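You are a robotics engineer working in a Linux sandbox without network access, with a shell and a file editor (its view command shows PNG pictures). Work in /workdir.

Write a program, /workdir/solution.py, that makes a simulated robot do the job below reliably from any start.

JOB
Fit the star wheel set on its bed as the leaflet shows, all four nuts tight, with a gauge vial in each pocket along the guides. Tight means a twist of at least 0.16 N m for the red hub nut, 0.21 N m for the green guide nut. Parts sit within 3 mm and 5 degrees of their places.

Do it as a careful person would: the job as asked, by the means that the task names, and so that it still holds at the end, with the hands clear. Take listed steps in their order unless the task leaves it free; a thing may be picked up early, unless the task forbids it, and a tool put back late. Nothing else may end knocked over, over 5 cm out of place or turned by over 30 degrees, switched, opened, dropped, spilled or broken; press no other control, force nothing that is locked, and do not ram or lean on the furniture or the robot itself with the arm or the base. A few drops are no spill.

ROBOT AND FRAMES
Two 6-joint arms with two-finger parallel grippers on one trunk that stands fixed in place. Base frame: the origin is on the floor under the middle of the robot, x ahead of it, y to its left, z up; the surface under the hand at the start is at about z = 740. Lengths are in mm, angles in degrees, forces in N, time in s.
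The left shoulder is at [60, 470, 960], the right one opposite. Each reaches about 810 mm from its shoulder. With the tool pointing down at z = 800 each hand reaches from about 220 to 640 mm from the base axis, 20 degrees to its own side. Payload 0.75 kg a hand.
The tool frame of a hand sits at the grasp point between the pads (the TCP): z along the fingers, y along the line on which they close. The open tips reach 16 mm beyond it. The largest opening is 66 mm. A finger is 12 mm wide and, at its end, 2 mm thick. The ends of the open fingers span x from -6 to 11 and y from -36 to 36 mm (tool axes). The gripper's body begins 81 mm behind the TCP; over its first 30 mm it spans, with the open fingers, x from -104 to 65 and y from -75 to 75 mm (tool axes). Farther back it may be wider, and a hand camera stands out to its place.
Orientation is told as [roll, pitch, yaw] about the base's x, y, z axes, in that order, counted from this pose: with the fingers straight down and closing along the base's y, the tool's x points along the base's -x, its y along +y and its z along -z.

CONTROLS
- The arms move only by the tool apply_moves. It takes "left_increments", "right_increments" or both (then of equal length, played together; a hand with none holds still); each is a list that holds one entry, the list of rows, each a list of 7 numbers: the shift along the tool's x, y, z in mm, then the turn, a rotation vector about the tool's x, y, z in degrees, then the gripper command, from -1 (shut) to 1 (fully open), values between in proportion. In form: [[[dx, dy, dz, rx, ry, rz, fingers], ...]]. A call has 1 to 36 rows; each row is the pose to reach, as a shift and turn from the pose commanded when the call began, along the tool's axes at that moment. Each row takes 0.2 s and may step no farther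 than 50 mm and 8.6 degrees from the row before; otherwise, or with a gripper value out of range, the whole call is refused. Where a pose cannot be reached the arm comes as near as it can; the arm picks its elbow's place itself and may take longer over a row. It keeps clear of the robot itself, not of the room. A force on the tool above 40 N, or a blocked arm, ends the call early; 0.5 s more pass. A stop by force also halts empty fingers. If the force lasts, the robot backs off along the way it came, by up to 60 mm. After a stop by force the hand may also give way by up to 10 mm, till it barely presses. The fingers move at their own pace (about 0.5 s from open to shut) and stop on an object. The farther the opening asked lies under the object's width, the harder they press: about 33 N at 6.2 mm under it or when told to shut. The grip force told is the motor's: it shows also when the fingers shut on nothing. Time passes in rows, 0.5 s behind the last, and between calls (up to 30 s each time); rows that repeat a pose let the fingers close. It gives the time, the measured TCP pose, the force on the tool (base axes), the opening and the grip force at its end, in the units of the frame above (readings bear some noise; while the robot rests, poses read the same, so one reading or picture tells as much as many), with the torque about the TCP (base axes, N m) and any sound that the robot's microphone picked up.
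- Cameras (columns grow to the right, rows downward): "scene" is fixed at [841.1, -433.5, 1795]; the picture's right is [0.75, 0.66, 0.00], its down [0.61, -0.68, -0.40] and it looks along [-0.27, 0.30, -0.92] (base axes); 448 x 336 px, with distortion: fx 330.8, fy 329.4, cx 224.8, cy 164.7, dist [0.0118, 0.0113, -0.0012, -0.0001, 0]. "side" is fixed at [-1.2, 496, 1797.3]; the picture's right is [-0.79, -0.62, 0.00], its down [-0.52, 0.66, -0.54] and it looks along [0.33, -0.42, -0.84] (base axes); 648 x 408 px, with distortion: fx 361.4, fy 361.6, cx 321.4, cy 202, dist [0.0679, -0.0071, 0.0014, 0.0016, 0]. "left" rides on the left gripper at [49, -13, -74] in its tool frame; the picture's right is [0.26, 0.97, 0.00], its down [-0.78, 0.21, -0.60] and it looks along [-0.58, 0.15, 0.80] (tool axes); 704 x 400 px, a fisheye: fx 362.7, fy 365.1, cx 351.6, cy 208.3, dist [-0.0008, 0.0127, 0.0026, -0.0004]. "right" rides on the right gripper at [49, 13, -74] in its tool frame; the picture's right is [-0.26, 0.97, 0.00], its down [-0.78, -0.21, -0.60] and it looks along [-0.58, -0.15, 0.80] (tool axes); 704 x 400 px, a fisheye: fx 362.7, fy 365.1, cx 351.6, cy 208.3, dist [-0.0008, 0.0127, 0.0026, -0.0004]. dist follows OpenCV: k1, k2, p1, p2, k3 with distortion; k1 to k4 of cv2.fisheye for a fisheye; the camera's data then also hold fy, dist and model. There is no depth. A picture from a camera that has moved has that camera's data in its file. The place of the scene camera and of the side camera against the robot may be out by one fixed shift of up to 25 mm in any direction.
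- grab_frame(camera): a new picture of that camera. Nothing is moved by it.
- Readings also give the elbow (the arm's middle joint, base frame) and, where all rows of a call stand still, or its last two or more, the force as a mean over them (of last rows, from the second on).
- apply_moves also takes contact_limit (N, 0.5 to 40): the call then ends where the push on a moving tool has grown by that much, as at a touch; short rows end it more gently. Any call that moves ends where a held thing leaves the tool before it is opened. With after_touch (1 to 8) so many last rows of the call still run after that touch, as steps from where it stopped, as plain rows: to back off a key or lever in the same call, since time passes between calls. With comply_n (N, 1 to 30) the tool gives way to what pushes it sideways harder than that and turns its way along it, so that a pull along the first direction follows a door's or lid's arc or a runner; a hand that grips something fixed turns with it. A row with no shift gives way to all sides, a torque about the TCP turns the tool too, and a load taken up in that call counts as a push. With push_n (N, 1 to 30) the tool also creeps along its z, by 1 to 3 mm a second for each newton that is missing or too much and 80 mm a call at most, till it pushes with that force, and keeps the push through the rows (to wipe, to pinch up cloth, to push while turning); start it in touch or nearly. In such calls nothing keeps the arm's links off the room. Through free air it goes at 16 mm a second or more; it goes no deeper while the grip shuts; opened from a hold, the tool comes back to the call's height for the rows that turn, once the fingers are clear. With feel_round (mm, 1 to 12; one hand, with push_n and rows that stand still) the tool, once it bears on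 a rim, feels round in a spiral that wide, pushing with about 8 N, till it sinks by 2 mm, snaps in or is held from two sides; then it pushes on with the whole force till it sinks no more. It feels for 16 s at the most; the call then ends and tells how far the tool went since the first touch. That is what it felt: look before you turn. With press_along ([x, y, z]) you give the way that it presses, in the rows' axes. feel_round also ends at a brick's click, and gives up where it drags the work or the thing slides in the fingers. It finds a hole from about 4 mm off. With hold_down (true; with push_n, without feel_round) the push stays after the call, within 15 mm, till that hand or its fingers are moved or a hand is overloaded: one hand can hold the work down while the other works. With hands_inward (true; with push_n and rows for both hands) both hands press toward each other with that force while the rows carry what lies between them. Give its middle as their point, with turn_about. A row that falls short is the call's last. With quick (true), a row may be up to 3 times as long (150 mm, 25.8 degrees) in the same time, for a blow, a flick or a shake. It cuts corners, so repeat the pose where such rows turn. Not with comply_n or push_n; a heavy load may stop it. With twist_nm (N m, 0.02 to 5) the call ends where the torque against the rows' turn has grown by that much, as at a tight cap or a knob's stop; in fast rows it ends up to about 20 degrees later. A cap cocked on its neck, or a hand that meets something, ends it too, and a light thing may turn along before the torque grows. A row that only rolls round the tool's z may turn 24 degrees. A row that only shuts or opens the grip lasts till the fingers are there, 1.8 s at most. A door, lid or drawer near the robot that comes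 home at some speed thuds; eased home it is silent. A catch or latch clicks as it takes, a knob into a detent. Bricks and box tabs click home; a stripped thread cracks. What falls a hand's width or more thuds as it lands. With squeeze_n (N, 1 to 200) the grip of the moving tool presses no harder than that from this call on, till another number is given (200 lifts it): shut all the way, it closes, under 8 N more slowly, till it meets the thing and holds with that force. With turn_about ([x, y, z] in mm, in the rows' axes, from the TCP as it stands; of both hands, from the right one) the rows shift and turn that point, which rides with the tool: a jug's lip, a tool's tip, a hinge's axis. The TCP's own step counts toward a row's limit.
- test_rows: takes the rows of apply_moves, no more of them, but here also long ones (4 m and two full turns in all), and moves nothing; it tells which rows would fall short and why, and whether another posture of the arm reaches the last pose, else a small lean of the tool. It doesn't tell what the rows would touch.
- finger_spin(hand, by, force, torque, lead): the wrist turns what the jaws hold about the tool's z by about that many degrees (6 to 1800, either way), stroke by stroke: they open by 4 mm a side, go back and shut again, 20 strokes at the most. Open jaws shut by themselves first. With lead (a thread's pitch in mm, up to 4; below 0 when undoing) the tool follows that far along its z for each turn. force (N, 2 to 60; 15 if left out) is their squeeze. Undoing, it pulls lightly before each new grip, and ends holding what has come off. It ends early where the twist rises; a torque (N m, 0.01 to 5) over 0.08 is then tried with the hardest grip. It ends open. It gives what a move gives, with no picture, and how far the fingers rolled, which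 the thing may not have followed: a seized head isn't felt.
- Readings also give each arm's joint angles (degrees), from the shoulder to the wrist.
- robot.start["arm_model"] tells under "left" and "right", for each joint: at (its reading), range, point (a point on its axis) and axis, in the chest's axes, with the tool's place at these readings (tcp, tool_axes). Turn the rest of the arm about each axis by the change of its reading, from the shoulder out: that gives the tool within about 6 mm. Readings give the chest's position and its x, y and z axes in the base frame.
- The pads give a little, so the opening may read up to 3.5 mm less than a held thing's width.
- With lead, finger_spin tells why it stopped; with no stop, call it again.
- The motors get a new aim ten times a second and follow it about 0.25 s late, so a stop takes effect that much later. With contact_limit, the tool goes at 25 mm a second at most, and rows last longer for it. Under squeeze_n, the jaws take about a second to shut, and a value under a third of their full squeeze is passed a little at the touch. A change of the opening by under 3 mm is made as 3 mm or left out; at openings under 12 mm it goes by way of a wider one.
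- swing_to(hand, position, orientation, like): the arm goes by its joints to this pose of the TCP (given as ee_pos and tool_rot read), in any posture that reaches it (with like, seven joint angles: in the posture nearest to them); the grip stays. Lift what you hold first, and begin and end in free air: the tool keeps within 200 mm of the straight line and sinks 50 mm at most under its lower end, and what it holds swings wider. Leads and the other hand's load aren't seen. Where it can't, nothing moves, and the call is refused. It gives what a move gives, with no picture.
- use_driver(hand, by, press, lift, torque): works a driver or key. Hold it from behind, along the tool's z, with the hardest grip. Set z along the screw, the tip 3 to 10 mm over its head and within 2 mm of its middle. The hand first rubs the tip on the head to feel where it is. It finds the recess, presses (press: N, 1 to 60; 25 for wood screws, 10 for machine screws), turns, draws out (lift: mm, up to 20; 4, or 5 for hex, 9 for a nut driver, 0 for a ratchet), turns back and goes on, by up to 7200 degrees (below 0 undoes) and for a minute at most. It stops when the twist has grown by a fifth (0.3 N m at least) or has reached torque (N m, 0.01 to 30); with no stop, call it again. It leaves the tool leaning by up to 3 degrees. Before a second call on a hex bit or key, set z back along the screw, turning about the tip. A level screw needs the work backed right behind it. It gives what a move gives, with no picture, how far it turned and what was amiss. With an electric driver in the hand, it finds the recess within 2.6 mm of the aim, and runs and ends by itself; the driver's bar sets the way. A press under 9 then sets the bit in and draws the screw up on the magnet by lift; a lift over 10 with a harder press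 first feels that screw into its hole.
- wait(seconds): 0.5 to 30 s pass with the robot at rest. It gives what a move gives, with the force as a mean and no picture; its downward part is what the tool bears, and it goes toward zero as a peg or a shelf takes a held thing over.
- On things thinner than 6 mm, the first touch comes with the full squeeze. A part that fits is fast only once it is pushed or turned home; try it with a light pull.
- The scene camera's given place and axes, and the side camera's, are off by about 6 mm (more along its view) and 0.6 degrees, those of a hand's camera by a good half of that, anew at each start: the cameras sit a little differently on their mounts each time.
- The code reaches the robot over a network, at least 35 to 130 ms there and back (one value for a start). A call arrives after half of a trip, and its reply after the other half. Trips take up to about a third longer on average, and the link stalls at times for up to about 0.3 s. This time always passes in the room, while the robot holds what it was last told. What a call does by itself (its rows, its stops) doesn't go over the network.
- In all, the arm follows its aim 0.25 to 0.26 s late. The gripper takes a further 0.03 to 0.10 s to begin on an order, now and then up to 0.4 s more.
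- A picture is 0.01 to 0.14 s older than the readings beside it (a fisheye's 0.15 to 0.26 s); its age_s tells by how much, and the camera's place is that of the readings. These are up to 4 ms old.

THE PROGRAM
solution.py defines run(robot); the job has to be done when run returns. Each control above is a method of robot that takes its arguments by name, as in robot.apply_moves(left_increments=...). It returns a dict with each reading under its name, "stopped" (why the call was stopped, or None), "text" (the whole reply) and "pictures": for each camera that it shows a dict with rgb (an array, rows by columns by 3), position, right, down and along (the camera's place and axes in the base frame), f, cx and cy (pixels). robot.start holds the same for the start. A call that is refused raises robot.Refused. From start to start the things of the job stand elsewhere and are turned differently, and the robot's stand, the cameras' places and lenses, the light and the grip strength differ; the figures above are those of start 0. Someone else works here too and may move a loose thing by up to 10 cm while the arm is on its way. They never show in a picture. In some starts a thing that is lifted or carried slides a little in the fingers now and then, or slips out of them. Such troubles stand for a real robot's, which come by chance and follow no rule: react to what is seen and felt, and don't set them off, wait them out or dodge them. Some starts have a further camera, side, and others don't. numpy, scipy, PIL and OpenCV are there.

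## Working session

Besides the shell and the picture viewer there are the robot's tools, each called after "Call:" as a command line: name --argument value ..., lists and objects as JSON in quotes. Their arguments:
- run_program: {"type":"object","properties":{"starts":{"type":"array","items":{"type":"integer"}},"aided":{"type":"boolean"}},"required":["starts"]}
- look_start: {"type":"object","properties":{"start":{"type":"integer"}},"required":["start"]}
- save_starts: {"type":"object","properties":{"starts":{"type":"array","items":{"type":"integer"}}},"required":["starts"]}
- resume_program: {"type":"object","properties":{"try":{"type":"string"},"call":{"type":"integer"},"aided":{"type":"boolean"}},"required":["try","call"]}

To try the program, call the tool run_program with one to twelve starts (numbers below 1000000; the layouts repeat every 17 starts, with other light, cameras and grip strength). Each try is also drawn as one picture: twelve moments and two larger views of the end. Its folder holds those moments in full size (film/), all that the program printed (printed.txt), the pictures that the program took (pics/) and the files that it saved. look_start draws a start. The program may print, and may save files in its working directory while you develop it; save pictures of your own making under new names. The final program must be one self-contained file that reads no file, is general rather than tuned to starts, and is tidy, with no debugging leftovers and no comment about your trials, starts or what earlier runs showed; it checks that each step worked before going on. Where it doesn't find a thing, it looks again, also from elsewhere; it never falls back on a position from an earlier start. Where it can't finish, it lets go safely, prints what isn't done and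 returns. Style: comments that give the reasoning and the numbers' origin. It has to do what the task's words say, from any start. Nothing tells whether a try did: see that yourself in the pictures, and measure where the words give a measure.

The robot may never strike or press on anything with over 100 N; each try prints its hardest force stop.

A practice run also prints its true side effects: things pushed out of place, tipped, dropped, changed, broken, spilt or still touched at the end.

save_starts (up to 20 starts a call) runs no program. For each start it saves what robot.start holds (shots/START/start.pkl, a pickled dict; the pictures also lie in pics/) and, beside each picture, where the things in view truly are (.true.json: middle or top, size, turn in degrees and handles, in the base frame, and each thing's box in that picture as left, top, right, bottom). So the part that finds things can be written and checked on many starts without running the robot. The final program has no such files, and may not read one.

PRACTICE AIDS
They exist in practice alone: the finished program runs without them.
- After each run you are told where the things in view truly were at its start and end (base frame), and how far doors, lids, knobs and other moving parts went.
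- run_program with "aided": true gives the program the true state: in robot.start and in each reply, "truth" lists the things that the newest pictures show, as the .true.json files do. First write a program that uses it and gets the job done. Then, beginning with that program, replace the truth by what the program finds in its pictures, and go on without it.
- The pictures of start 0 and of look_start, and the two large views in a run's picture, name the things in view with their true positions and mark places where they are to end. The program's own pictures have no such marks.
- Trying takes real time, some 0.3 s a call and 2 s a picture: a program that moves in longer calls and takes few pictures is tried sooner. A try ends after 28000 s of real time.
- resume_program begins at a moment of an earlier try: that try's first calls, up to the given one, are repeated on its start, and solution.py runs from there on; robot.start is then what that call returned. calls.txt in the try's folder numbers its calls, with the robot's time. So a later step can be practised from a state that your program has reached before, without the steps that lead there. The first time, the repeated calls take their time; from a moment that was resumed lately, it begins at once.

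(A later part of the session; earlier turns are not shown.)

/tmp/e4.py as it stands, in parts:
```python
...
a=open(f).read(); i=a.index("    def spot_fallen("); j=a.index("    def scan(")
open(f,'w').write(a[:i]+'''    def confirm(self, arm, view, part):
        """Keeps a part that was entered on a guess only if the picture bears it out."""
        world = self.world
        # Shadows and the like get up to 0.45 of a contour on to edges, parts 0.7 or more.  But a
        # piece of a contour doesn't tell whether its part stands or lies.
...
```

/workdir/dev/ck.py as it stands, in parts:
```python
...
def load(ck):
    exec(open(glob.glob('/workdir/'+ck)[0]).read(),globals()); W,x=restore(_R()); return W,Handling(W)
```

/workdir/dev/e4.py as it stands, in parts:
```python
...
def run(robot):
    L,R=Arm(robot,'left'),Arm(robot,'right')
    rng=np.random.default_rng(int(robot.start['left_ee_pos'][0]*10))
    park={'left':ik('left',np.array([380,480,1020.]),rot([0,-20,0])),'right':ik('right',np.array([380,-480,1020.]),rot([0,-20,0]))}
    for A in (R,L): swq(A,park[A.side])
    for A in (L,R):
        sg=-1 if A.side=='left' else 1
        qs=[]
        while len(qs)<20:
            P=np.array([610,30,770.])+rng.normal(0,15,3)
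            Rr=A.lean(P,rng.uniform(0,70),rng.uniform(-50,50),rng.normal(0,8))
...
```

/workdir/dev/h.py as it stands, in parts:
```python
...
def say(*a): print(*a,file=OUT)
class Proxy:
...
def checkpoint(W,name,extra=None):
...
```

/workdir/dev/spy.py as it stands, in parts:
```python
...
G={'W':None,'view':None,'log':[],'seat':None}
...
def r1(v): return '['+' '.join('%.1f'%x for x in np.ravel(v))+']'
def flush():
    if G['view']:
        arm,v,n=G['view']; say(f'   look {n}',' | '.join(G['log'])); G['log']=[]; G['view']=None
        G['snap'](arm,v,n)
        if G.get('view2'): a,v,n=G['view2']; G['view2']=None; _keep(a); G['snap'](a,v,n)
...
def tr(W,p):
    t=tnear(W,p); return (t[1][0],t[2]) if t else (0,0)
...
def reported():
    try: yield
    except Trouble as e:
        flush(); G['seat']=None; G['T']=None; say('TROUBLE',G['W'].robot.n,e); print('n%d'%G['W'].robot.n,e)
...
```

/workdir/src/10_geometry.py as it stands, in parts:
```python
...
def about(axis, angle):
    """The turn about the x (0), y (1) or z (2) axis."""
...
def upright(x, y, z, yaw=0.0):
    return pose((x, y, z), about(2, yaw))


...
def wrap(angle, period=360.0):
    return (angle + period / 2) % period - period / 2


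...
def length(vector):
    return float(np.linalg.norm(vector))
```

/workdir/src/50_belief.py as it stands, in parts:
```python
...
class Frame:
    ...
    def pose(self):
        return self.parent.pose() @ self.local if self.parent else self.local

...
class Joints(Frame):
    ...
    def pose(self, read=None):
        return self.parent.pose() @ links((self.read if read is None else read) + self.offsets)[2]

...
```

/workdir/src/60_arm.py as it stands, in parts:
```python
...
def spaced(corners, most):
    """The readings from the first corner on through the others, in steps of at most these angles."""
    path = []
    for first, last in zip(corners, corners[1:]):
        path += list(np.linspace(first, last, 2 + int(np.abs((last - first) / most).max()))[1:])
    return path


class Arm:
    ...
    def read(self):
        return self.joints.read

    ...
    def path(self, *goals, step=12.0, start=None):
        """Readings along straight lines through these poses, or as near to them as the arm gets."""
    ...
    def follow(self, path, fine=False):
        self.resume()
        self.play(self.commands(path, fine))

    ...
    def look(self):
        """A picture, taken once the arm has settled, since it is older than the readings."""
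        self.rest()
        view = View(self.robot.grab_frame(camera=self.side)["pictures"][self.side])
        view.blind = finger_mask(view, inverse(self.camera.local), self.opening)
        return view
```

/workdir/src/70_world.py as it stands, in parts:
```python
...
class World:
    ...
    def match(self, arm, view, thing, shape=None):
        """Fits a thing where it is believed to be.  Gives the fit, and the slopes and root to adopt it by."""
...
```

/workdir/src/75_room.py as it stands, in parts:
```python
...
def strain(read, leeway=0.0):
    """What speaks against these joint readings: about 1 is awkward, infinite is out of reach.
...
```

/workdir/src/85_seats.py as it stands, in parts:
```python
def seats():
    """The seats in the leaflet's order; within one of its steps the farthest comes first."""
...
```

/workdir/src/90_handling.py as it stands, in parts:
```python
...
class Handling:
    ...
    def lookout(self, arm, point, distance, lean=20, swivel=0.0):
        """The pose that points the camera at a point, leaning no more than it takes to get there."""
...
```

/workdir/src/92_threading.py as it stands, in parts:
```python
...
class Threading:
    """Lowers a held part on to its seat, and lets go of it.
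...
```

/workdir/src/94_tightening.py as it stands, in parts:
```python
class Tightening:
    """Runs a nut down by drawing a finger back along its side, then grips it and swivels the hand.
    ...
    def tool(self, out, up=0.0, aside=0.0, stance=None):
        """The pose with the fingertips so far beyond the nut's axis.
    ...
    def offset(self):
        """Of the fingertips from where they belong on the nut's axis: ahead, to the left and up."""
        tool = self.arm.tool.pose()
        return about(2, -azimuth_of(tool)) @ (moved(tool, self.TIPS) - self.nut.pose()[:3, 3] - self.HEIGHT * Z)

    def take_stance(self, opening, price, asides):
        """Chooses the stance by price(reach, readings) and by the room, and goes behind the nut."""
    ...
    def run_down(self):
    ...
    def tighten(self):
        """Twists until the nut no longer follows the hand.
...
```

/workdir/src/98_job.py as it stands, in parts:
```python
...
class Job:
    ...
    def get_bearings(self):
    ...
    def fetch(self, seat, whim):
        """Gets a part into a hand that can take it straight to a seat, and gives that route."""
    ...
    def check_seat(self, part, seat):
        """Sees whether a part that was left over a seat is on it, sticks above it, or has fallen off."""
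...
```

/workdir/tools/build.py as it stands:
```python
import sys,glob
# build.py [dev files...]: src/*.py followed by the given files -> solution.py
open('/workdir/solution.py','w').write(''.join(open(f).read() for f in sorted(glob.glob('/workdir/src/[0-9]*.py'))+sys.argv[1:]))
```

```bash
cd /workdir && cat > /tmp/tw3.py <<'EOF'
import glob,re,sys,numpy as np
w=lambda a,p=360:(a+p/2)%p-p/2
R={}
for f in sorted(sum([glob.glob(f'runs/{r}_start*/out.txt') for r in sys.argv[1:]],[])):
    L=open(f).read().split('\n'); k=0; cur=None; idx=-1
    for l in L:
        m=re.match(r'TIGHT n\d+ (\w+) nut (\w+) stance \((\S+), (\S+)\).*\((\S+), (\S+)\)$',l)
        if m:
            k+=1
            if float(m[5])>(800 if m[1]=='green' else 812): y0=float(m[6]); k=1
            if k%2==0: y1=float(m[6]); cur=[]; far=m[3]; az=None; col=m[1]+m[2]
        m=re.match(r'\s+(EMB|shut|end) \[(\S+) (\S+) (\S+)\] a(\S+) ph(\S+) y(\S+) w(\S+)',l)
        if m and cur is not None:
            if m[1]=='shut': s=m
            if m[1]=='end': cur.append(f'a{s[5]}>{m[5]} ph{s[6]}>{m[6]} w{m[8]}'); az=w(float(m[7])-float(m[6])-float(m[5]),60); y2=float(m[7])
        if 'TIGHTENED' in l and cur:
            idx+=1; R.setdefault(idx,[]).append(f'{f[5:8]}/{f[14:17]} far{far} y0 {w(y0-az,60):.0f} rub {w(y1-y0):.0f} end {w(y2-y0):.0f} | '+' | '.join(cur)); cur=None
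for k in R: print(k); print('\n'.join(R[k]))
EOF
python /tmp/tw3.py 039 041 044 | cut -c1-170
```

```text
0
039/34/ far1 y0 -1 rub -7 end -11 | a3>-12 ph-11>1 w24.7 | a3>-12 ph-14>-0 w24.7 | a3>-13 ph-14>1 w24.7
039/44/ far1 y0 0 rub -4 end -8 | a2>-8 ph-6>1 w24.8 | a2>-7 ph-9>-0 w24.8 | a2>-8 ph-10>-0 w25.0
039/45/ far1 y0 0 rub -7 end -11 | a4>-11 ph-9>1 w24.7 | a3>-10 ph-13>-1 w24.7
039/48/ far8 y0 1 rub -3 end -17 | a-5>-21 ph3>5 w25.5 | a-5>-21 ph-11>5 w25.3 | a-5>-21 ph-11>5 w25.3
039/50/ far1 y0 -5 rub -1 end -6 | a3>-11 ph-9>0 w24.6 | a3>-11 ph-13>-0 w24.6 | a3>-11 ph-13>-0 w24.6
041/53/ far1 y0 -3 rub -4 end -7 | a4>-10 ph-11>0 w25.0 | a4>-10 ph-14>1 w25.0 | a4>-10 ph-14>0 w25.0
041/55/ far0 y0 -6 rub 3 end -4 | a2>-5 ph-5>-3 w24.8 | a2>-6 ph-10>-4 w24.8 | a2>-5 ph-12>-4 w24.8 | a2>-6 ph-12>-4 w24.8
041/56/ far8 y0 6 rub -8 end -24 | a-8>-23 ph6>9 w26.0 | a-8>-23 ph-7>6 w25.5 | a-8>-23 ph-8>5 w25.4
041/59/ far1 y0 -2 rub -3 end -9 | a3>-11 ph-9>1 w24.9 | a4>-10 ph-14>-1 w24.6 | a3>-11 ph-15>-0 w24.9
041/63/ far1 y0 1 rub -6 end -12 | a3>-12 ph-8>2 w24.8 | a3>-12 ph-13>1 w24.8
044/105 far9 y0 1 rub -5 end -16 | a-4>-20 ph1>6 w25.3 | a-4>-21 ph-10>5 w25.3 | a-4>-20 ph-11>5 w25.3
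044/106 far1 y0 -3 rub 2 end -5 | a2>-4 ph-3>-2 w24.8 | a2>-4 ph-9>-2 w24.8 | a2>-4 ph-9>-2 w25.0 | a2>-5 ph-9>-3 w25.0
044/107 far9 y0 -3 rub -5 end -16 | a-7>-22 ph-1>3 w25.3 | a-7>-22 ph-12>4 w25.3 | a-7>-23 ph-12>4 w25.2
044/108 far-1 y0 0 rub 2 end -6 | a2>-5 ph-1>1 w24.8 | a2>-5 ph-6>-1 w24.8 | a2>-5 ph-8>-1 w24.8 | a2>-5 ph-8>-1 w24.8
044/111 far1 y0 -6 rub -3 end -6 | a4>-10 ph-13>-1 w24.6 | a4>-10 ph-15>-2 w24.6
044/112 far1 y0 -2 rub -4 end -7 | a2>-5 ph-8>-3 w24.7 | a2>-6 ph-10>-2 w24.7 | a2>-6 ph-11>-3 w25.0
044/114 far1 y0 0 rub -65 end -71 | a4>-12 ph-9>1 w24.6 | a4>-12 ph-14>1 w24.6 | a3>-11 ph-13>-0 w24.6
044/115 far1 y0 4 rub -8 end -15 | a4>-12 ph-8>2 w24.9 | a4>-10 ph-13>1 w24.9 | a4>-12 ph-13>1 w24.9
044/116 far8 y0 1 rub -5 end -19 | a-6>-21 ph2>6 w25.4 | a-6>-22 ph-9>5 w25.2 | a-5>-21 ph-11>3 w25.2
044/117 far1 y0 -2 rub -2 end -7 | a3>-7 ph-6>-1 w24.8 | a2>-7 ph-10>-1 w24.8 | a2>-8 ph-11>-1 w24.8
044/118 far1 y0 0 rub -4 end -10 | a3>-9 ph-6>1 w24.8 | a3>-10 ph-11>0 w24.8 | a2>-10 ph-12>0 w24.8
1
039/34/ far9 y0 0 rub -5 end -19 | a-8>-23 ph3>4 w25.4 | a-8>-23 ph-11>4 w25.4 | a-8>-24 ph-11>5 w25.4
039/44/ far9 y0 -4 rub -3 end -19 | a-10>-25 ph3>4 w25.6 | a20>-6 ph19>-16 w27.6 | a21>-5 ph17>-18 w27.8
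039/45/ far9 y0 0 rub -5 end -20 | a-10>-25 ph4>6 w25.6 | a-10>-24 ph-8>5 w25.6 | a-10>-25 ph-9>5 w25.4
039/48/ far9 y0 0 rub -4 end -18 | a-6>-21 ph1>4 w25.2 | a-5>-21 ph-11>4 w25.2 | a-6>-21 ph-11>3 w25.2
041/53/ far9 y0 0 rub -7 end -21 | a-9>-25 ph2>5 w25.4 | a-10>-25 ph-10>4 w25.4 | a-10>-25 ph-11>4 w25.4
041/55/ far9 y0 -1 rub -5 end -21 | a-10>-29 ph4>9 w26.3 | a-10>-29 ph-10>9 w26.3 | a20>-6 ph19>-16 w27.8
041/56/ far9 y0 -4 rub -7 end -16 | a-5>-20 ph-6>1 w24.9 | a-4>-20 ph-15>1 w24.9 | a-4>-20 ph-15>0 w24.9
041/59/ far9 y0 -3 rub -4 end -18 | a-9>-24 ph2>4 w25.3 | a-9>-24 ph-11>3 w25.3 | a-9>-24 ph-11>3 w25.3
041/63/ far9 y0 -1 rub -5 end -19 | a-9>-24 ph3>5 w25.5 | a-10>-25 ph-9>5 w25.5 | a-9>-25 ph-11>5 w25.5
044/105 far9 y0 -1 rub -4 end -19 | a-6>-25 ph1>6 w25.6 | a-6>-26 ph-13>6 w25.6 | a-6>-21 ph-14>1 w25.1
044/106 far9 y0 0 rub -6 end -22 | a-10>-29 ph4>10 w26.3 | a20>-6 ph19>-15 w27.3 | a20>-6 ph19>-16 w27.2
044/107 far9 y0 -3 rub -5 end -15 | a-5>-20 ph-2>2 w25.1 | a-5>-20 ph-13>2 w25.1 | a-5>-20 ph-13>2 w25.1
044/108 far9 y0 3 rub -7 end -21 | a-10>-25 ph5>8 w25.7 | a-10>-25 ph-7>7 w25.7 | a-10>-25 ph-8>7 w25.7
044/111 far9 y0 0 rub -7 end -20 | a-9>-24 ph2>5 w25.6 | a-9>-24 ph-10>4 w25.6 | a-9>-24 ph-10>4 w25.3
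044/112 far9 y0 0 rub -5 end -21 | a-10>-25 ph5>6 w25.7 | a-10>-26 ph-9>6 w25.5 | a-10>-26 ph-10>5 w25.5
044/114 far9 y0 0 rub -6 end -20 | a-10>-25 ph4>6 w25.7 | a-9>-25 ph-10>5 w25.7 | a-9>-24 ph-10>4 w25.4
044/115 far9 y0 -1 rub -6 end -21 | a-10>-25 ph4>6 w25.6 | a-10>-24 ph-10>4 w25.3 | a20>-6 ph20>-16 w27.6
044/116 far9 y0 -3 rub -4 end -16 | a-5>-21 ph-0>3 w25.0 | a-5>-21 ph-11>2 w25.0 | a-5>-21 ph-12>2 w25.0
044/117 far9 y0 1 rub -6 end -20 | a-9>-25 ph3>6 w25.5 | a-10>-25 ph-9>6 w25.5 | a-10>-25 ph-9>6 w25.5
044/118 far9 y0 0 rub -5 end -20 | a-10>-25 ph4>6 w25.6 | a-10>-30 ph-8>10 w26.4 | a-10>-29 ph-9>9 w26.4
2
039/34/ far8 y0 -17 rub -2 end -26 | a-10>-24 ph-9>2 w25.0 | a20>-5 ph17>30 w28.6 | a17>-8 ph7>27 w28.6 | a13>-13 ph7>-29 w28.6 | a12>-13 ph6>30 w28.6
039/45/ far9 y0 -23 rub -2 end -26 | a20>-6 ph16>25 w28.4 | a12>-12 ph7>25 w28.1 | a4>-21 ph9>-26 w28.4 | a5>-21 ph8>-28 w28.4
039/48/ far9 y0 -25 rub -5 end -26 | a20>-5 ph10>19 w28.1 | a7>-18 ph7>29 w27.5 | a4>-21 ph7>-29 w28.6 | a3>-23 ph8>-28 w28.6
041/53/ far9 y0 -28 rub -11 end -27 | a15>-9 ph5>16 w27.3 | a1>-24 ph6>29 w28.5 | a-1>-25 ph6>30 w26.1
041/55/ far9 y0 -1 rub -7 end -23 | a-10>-31 ph2>9 w26.3 | a20>-6 ph18>-18 w27.4 | a20>-6 ph17>-18 w27.8
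041/56/ far9 y0 -28 rub -14 end -33 | a12>-13 ph7>16 w27.4 | a-1>-25 ph5>25 w28.3 | a-5>-27 ph6>26 w28.1 | a-6>-26 ph6>25 w28.6
041/59/ far9 y0 -23 rub -10 end -29 | a20>-5 ph7>15 w27.3 | a2>-23 ph8>-28 w27.7 | a2>-23 ph7>-29 w27.9
041/63/ far9 y0 2 rub -6 end -20 | a-7>-22 ph3>5 w25.5 | a-7>-22 ph-10>4 w25.5 | a-7>-22 ph-11>4 w25.5
044/105 far9 y0 -27 rub -7 end -26 | a20>-5 ph6>13 w27.0 | a1>-24 ph7>-29 w28.5 | a-1>-23 ph7>30 w27.7
044/106 far9 y0 -23 rub -4 end -32 | a20>-5 ph13>18 w27.9 | a8>-17 ph6>24 w27.8 | a2>-21 ph6>28 w27.9 | a-0>-22 ph7>27 w27.8
044/107 far9 y0 -27 rub -9 end -28 | a18>-7 ph6>13 w27.0 | a-1>-25 ph6>-30 w28.6 | a-1>-26 ph7>-29 w28.6
044/108 far9 y0 -19 rub -3 end -32 | a20>-5 ph18>27 w28.4 | a15>-10 ph7>21 w28.1 | a5>-19 ph6>-30 w28.1 | a3>-22 ph8>-29 w27.7
044/111 far9 y0 1 rub -8 end -25 | a-10>-29 ph4>8 w26.2 | a-10>-30 ph-11>6 w26.2 | a20>-6 ph17>-18 w27.5
044/112 far9 y0 -18 rub -9 end -30 | a20>-5 ph12>22 w28.3 | a11>-13 ph6>28 w27.8 | a7>-18 ph8>-30 w27.8 | a6>-19 ph6>-29 w27.3
044/114 far9 y0 -14 rub -4 end -29 | a-10>-30 ph-7>2 w25.4 | a21>-4 ph12>22 w28.1 | a12>-13 ph6>-29 w28.5 | a11>-14 ph7>-29 w28.5
044/115 far9 y0 -21 rub -8 end -30 | a20>-5 ph10>20 w28.1 | a8>-17 ph7>27 w28.1 | a4>-21 ph6>-29 w27.2 | a3>-21 ph7>-30 w26.0
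044/116 far9 y0 -28 rub -6 end -28 | a20>-5 ph6>12 w26.7 | a-2>-24 ph8>30 w26.7 | a-1>-23 ph7>27 w28.1
044/117 far9 y0 -22 rub -4 end -28 | a20>-5 ph14>23 w28.3 | a12>-13 ph7>25 w28.3 | a5>-20 ph6>-30 w26.9 | a4>-21 ph6>-29 w28.3
044/118 far9 y0 -21 rub -5 end -30 | a20>-5 ph13>21 w28.2 | a11>-14 ph5>25 w28.3 | a3>-22 ph7>-28 w28.4 | a3>-22 ph7>-29 w27.0
3
039/34/ far9 y0 11 rub 4 end 0 | a8>-16 ph7>27 w42.0 | a5>-20 ph6>-29 w42.5
039/45/ far8 y0 -1 rub 0 end 0 | a-6>-22 ph6>22 w41.6 | a-6>-23 ph6>22 w41.8
039/48/ far9 y0 27 rub 12 end 0 | a20>-5 ph18>-29 w42.7 | a20>-5 ph7>-28 w42.5 | a20>-5 ph7>-28 w42.5
041/53/ far9 y0 -1 rub 0 end 0 | a-6>-31 ph5>-30 w41.3 | a-5>-31 ph5>30 w42.5
041/55/ far9 y0 -1 rub 1 end 0 | a-5>-29 ph5>29 w41.8 | a-7>-32 ph6>-29 w41.1
041/56/ far9 y0 27 rub 10 end 0 | a20>-5 ph17>-28 w42.5 | a20>-5 ph7>-28 w42.4 | a20>-5 ph7>-28 w41.3
041/59/ far9 y0 21 rub 7 end 0 | a20>-4 ph8>26 w41.6 | a15>-10 ph7>-28 w41.8 | a15>-10 ph6>-29 w40.9
041/63/ far8 y0 21 rub 6 end -1 | a20>-5 ph7>25 w42.2 | a13>-12 ph7>-28 w42.5 | a14>-11 ph6>-29 w42.5
044/105 far9 y0 1 rub 0 end -1 | a-6>-29 ph6>28 w42.0 | a-6>-29 ph5>29 w42.0
044/106 far9 y0 -1 rub 0 end -1 | a-7>-33 ph7>-28 w42.5 | a-6>-31 ph6>29 w41.9
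044/107 far9 y0 26 rub 12 end 0 | a20>-6 ph18>-28 w42.4 | a20>-6 ph6>-28 w42.4 | a20>-5 ph6>-29 w42.3
044/108 far9 y0 15 rub 0 end 0 | a7>-18 ph8>-27 w42.2 | a7>-17 ph7>-28 w41.6
044/111 far9 y0 23 rub 9 end 0 | a20>-5 ph12>28 w42.2 | a17>-8 ph6>-29 w42.6 | a16>-9 ph7>-28 w42.2
044/112 far9 y0 21 rub -1 end -1 | a14>-11 ph6>-29 w41.6 | a14>-11 ph6>-29 w42.4
044/114 far9 y0 20 rub 9 end 0 | a20>-4 ph9>24 w41.7 | a14>-11 ph6>-29 w40.6 | a14>-11 ph6>-29 w42.1
044/115 far9 y0 27 rub 8 end 0 | a20>-5 ph15>-28 w42.6 | a20>-5 ph7>-28 w42.4 | a20>-5 ph6>-28 w42.6
044/116 far9 y0 -30 rub 11 end 0 | a-10>-31 ph-8>7 w37.8 | a20>-6 ph16>-25 w42.4 | a20>-6 ph10>-23 w41.8 | a20>-6 ph9>-24 w41.6
044/117 far8 y0 21 rub 9 end 0 | a20>-5 ph9>26 w42.3 | a15>-11 ph6>-29 w42.3 | a14>-11 ph6>-28 w42.3
044/118 far9 y0 18 rub 11 end 0 | a20>-5 ph9>24 w42.1 | a11>-14 ph7>-27 w42.4 | a12>-14 ph7>-28 w42.2
```

```bash
cd /workdir && for s in 103 106 108 111 112 114 115 117 118; do grep -B12 "^THREAD.*middle green" runs/044_start$s/out.txt | grep "TAKE\|hold err\|THREAD" | tail -3 | cut -c1-170; done
cat > dev/n1.py <<'EOF'

def stroke(T,force,to,dip=0.0,frm=None):
    arm,lever=T.arm,length((T.nut.pose()-T.arm.shoulder)[:2,3])
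    bias=np.eye(6)[0]*(force*lever/T.WAIST+np.sign(force)*math.degrees(T.GAP/lever))
    out=arm.path(T.tool(T.stance[0] if frm is None else frm,dip/2),step=7)
    pull=arm.path(T.tool(to,-dip/2),step=3,start=out[-1])
    arm.follow([*out,*spaced([out[-1],out[-1]+bias,out[-1]+bias],0.3 if abs(force)<5 else 1.0),*(pull+bias),pull[-1]+bias])
    o=T.offset(); f=about(2,-T.azimuth)@arm.force
    arm.follow(spaced([pull[-1]+bias,pull[-1]],1.5))
    return o,f
def ph(T): return wrap(tr(T.world,T.nut)[1]-T.azimuth,60)
def rubstance(T):
    def price(far,reads): return 0.3*strain(reads+1.5*np.eye(6)[1]).sum()-0.8*far if reads[:,4].min()>8 else np.inf
    T.take_stance(2*(T.radius+T.GAP),price,(0,18,35))
@guarded
def run(robot):
    import os
    J=Job(Proxy(robot)); W=G['W']=J.world; J.get_bearings(); mode=int(abs(robot.start['left_ee_pos'][0])*10)%2; say('MODE',mode,os.getcwd())
    seat=seats()[8]
    route=J.fetch(seat,0); part=route.part; Threading(J.handling,route,seat).run(); J.check_seat(part,seat)
    T=Tightening(J.handling,part,seat); G['T']=T
    rubstance(T); T.look(T.lookout()); y0=tr(W,part)[1]; say('Y0',y0,'ph %.0f'%ph(T))
    if mode:
        for to in (-2,-4,-6,-8,-10,-12):
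            o,f=stroke(T,-3,to,frm=min(T.stance[0],to+4)); T.look(T.lookout()); say('BACK',to,r1(o),r1(f),tr(W,part),'ph %.0f'%ph(T))
            if wrap(tr(W,part)[1]-y0)>23: break
    y1=tr(W,part)[1]
    T.run_down(); say('RUN',wrap(tr(W,part)[1]-y0),wrap(tr(W,part)[1]-y1),'ph %.0f'%ph(T))
    T.tighten(); say('TWISTED',wrap(tr(W,part)[1]-y0),wrap(tr(W,part)[1]-y1),'ph %.0f'%ph(T)); checkpoint(W,'tw')
    rubstance(T)
    for F in (10,14,18,22,26,26,30):
        with reported():
            o,f=stroke(T,F,T.back); T.look(T.tool(T.back)); say('HARD',F,r1(o),r1(f),wrap(tr(W,part)[1]-y0),wrap(tr(W,part)[1]-y1),'ph %.0f'%ph(T))
    flush()
EOF
python tools/build.py dev/h.py dev/spy.py dev/n1.py; python - <<'EOF'
import pickle,glob
for f in sorted(glob.glob('/workdir/shots/*/start.pkl')):
    s=pickle.load(open(f,'rb')); print(f.split('/')[-2],int(abs(s['left_ee_pos'][0])*10)%2,end='; ')
EOF
```

```text
TAKE n518 t703 green nut cost 7.5 p2.1 l T0 g54 (330,211) L54 a-48 h0 c0.8 q[33, 133, 81, -49] -> l T8 g54 (706,29) L62 a1 h0 c4.5 q[70, 35, 4, 14]
  hold err [-0.4 0.2 -0.6] [-0.0 -1.0 0.7] w 24.7 truth ([325.0, 209.0, 860.0], [847.0, 873.0], -92.0, 1)
THREAD n537 t730 the middle green nut entry 8.5 l T8 g55 (706,29) L63 a2 h0 c4.5 q[70, 37, 9, 12]
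TAKE n500 t694 green nut cost 5.0 p2.3 l T0 g62 (544,226) L62 a-11 h0 c0.1 q[43, 116, 23, -41] -> l T0 g62 (705,28) L62 a-2 h3 c2.6 q[70, 35, -5, 13]
  hold err [0.8 0.1 -0.2] [-0.4 2.4 0.3] w 24.8 truth ([540.0, 225.0, 859.0], [846.0, 872.0], 21.0, 1)
THREAD n514 t714 the middle green nut entry 8.5 l T4 g60 (704,28) L64 a-1 h0 c3.7 q[70, 37, -7, 10]
TAKE n482 t665 green nut cost 6.7 p2.2 l T0 g58 (430,97) L58 a-44 h0 c0.8 q[45, 103, 81, -47] -> l T4 g58 (705,26) L62 a1 h3 c3.6 q[70, 34, 1, 15]
  hold err [0.1 0.2 -0.8] [-0.3 0.6 -0.4] w 24.8 truth ([428.0, 98.0, 860.0], [847.0, 873.0], 152.0, 0)
THREAD n497 t684 the middle green nut entry 8.5 l T4 g57 (705,25) L61 a1 h0 c3.6 q[71, 33, -2, 16]
TAKE n500 t698 green nut cost 4.1 p0.8 l T0 g62 (396,103) L62 a-92 h0 c1.1 q[63, 63, -57, 87] -> l T0 g62 (700,38) L62 a2 h0 c2.3 q[70, 37, 8, 10]
  hold err [1.5 0.1 -1.1] [-0.4 3.3 -0.5] w 24.6 truth ([398.0, 97.0, 857.0], [844.0, 870.0], 41.0, 1)
THREAD n516 t718 the middle green nut entry 8.5 l T4 g59 (700,38) L63 a-5 h0 c3.6 q[70, 37, -31, 11]
TAKE n535 t739 green nut cost 4.6 p2.3 l T0 g62 (480,116) L62 a-8 h0 c0.1 q[43, 114, 15, -40] -> l T0 g62 (705,33) L62 a-2 h0 c2.3 q[70, 36, -7, 12]
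  hold err [1.5 0.4 0.6] [-0.5 4.3 -1.5] w 24.7 truth ([476.0, 113.0, 857.0], [844.0, 870.0], -108.0, 0)
THREAD n549 t758 the middle green nut entry 8.5 l T4 g58 (706,33) L62 a-0 h0 c3.4 q[70, 36, -1, 13]
TAKE n526 t704 green nut cost 4.2 p0.8 l T0 g62 (423,323) L62 a-125 h0 c1.1 q[60, 71, -38, 101] -> l T0 g62 (703,37) L62 a1 h0 c2.3 q[70, 35, 3, 12]
  hold err [0.8 0.5 -0.8] [-1.0 3.8 0.2] w 24.6 truth ([422.0, 316.0, 857.0], [844.0, 870.0], -145.0, 1)
THREAD n541 t725 the middle green nut entry 8.5 l T4 g58 (703,37) L62 a1 h0 c3.5 q[70, 36, 2, 11]
TAKE n453 t596 green nut cost 3.2 p0.8 l T0 g62 (529,514) L62 a-8 h0 c0.0 q[38, 131, 14, -53] -> l T0 g62 (697,31) L62 a2 h0 c2.3 q[70, 36, 10, 10]
  hold err [0.7 0.1 -0.8] [-0.5 3.2 -0.3] w 24.7 truth ([533.0, 511.0, 857.0], [844.0, 870.0], 177.0, 1)
THREAD n467 t617 the middle green nut entry 8.5 l T4 g59 (697,31) L63 a4 h0 c3.6 q[70, 37, 26, 10]
TAKE n634 t902 green nut cost 4.1 p0.8 l T0 g62 (323,86) L62 a-43 h0 c0.7 q[42, 118, 74, -56] -> l T0 g62 (703,30) L62 a1 h3 c2.7 q[70, 35, 5, 13]
  hold err [2.1 0.1 -1.8] [0.1 4.0 0.3] w 24.8 truth ([321.0, 87.0, 858.0], [845.0, 871.0], 142.0, 0)
THREAD n650 t924 the middle green nut entry 8.5 l T4 g58 (703,30) L62 a-1 h0 c4.0 q[71, 33, -8, 13]
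TAKE n522 t722 green nut cost 3.4 p0.8 l T0 g62 (486,253) L62 a-6 h0 c0.0 q[39, 130, 11, -52] -> l T0 g62 (702,29) L62 a-2 h3 c2.6 q[70, 35, -6, 12]
  hold err [1.2 0.2 -0.9] [-0.3 4.0 -0.4] w 24.8 truth ([486.0, 253.0, 856.0], [843.0, 869.0], -92.0, 0)
THREAD n537 t744 the middle green nut entry 8.5 l T4 g58 (702,29) L62 a1 h0 c3.8 q[71, 35, 7, 12]
0 1; 1 1; 10 1; 100 0; 11 0; 12 1; 13 0; 14 0; 15 1; 16 1; 17 1; 18 1; 2 1; 3 1; 34 1; 35 0; 37 0; 4 0; 44 1; 45 1; 48 0; 5 1; 50 0; 52 0; 53 0; 55 1; 56 0; 57 0; 59 1; 6 0; 60 1; 63 0; 64 0; 66 1; 7 1; 8 1; 9 0; 
```

```bash
cd /workdir && python - <<'EOF'
import pickle,glob
for f in sorted(glob.glob('/workdir/shots/*/start.pkl')):
    n=int(f.split('/')[-2]); s=pickle.load(open(f,'rb'))
    if n%17 not in (3,5,14): print(n,int(abs(s['left_ee_pos'][0])*10)%3,end='; ')
t=open('dev/n1.py').read()
t=t.replace("*10)%2;","*10)%3;").replace("    if mode:\n","    if mode==1:\n").replace("    seat=seats()[8]\n","""    seat=seats()[8]
    if mode==2:
        global grasps
        g0=grasps
        def grasps(kind,upset):
            t,p=g0(kind,upset); return upright(0,0,0,30)@t,p+9*(p>2.9)
""")
open('dev/n1.py','w').write(t)
EOF
python tools/build.py dev/h.py dev/spy.py dev/n1.py
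```

```text
0 2; 1 0; 10 0; 100 0; 11 1; 12 0; 13 0; 15 1; 16 0; 17 1; 18 2; 2 2; 34 0; 35 1; 4 1; 44 0; 45 0; 50 1; 52 1; 53 0; 55 1; 57 2; 59 2; 6 0; 60 1; 63 0; 64 0; 66 1; 7 2; 8 1; 9 1; 
```

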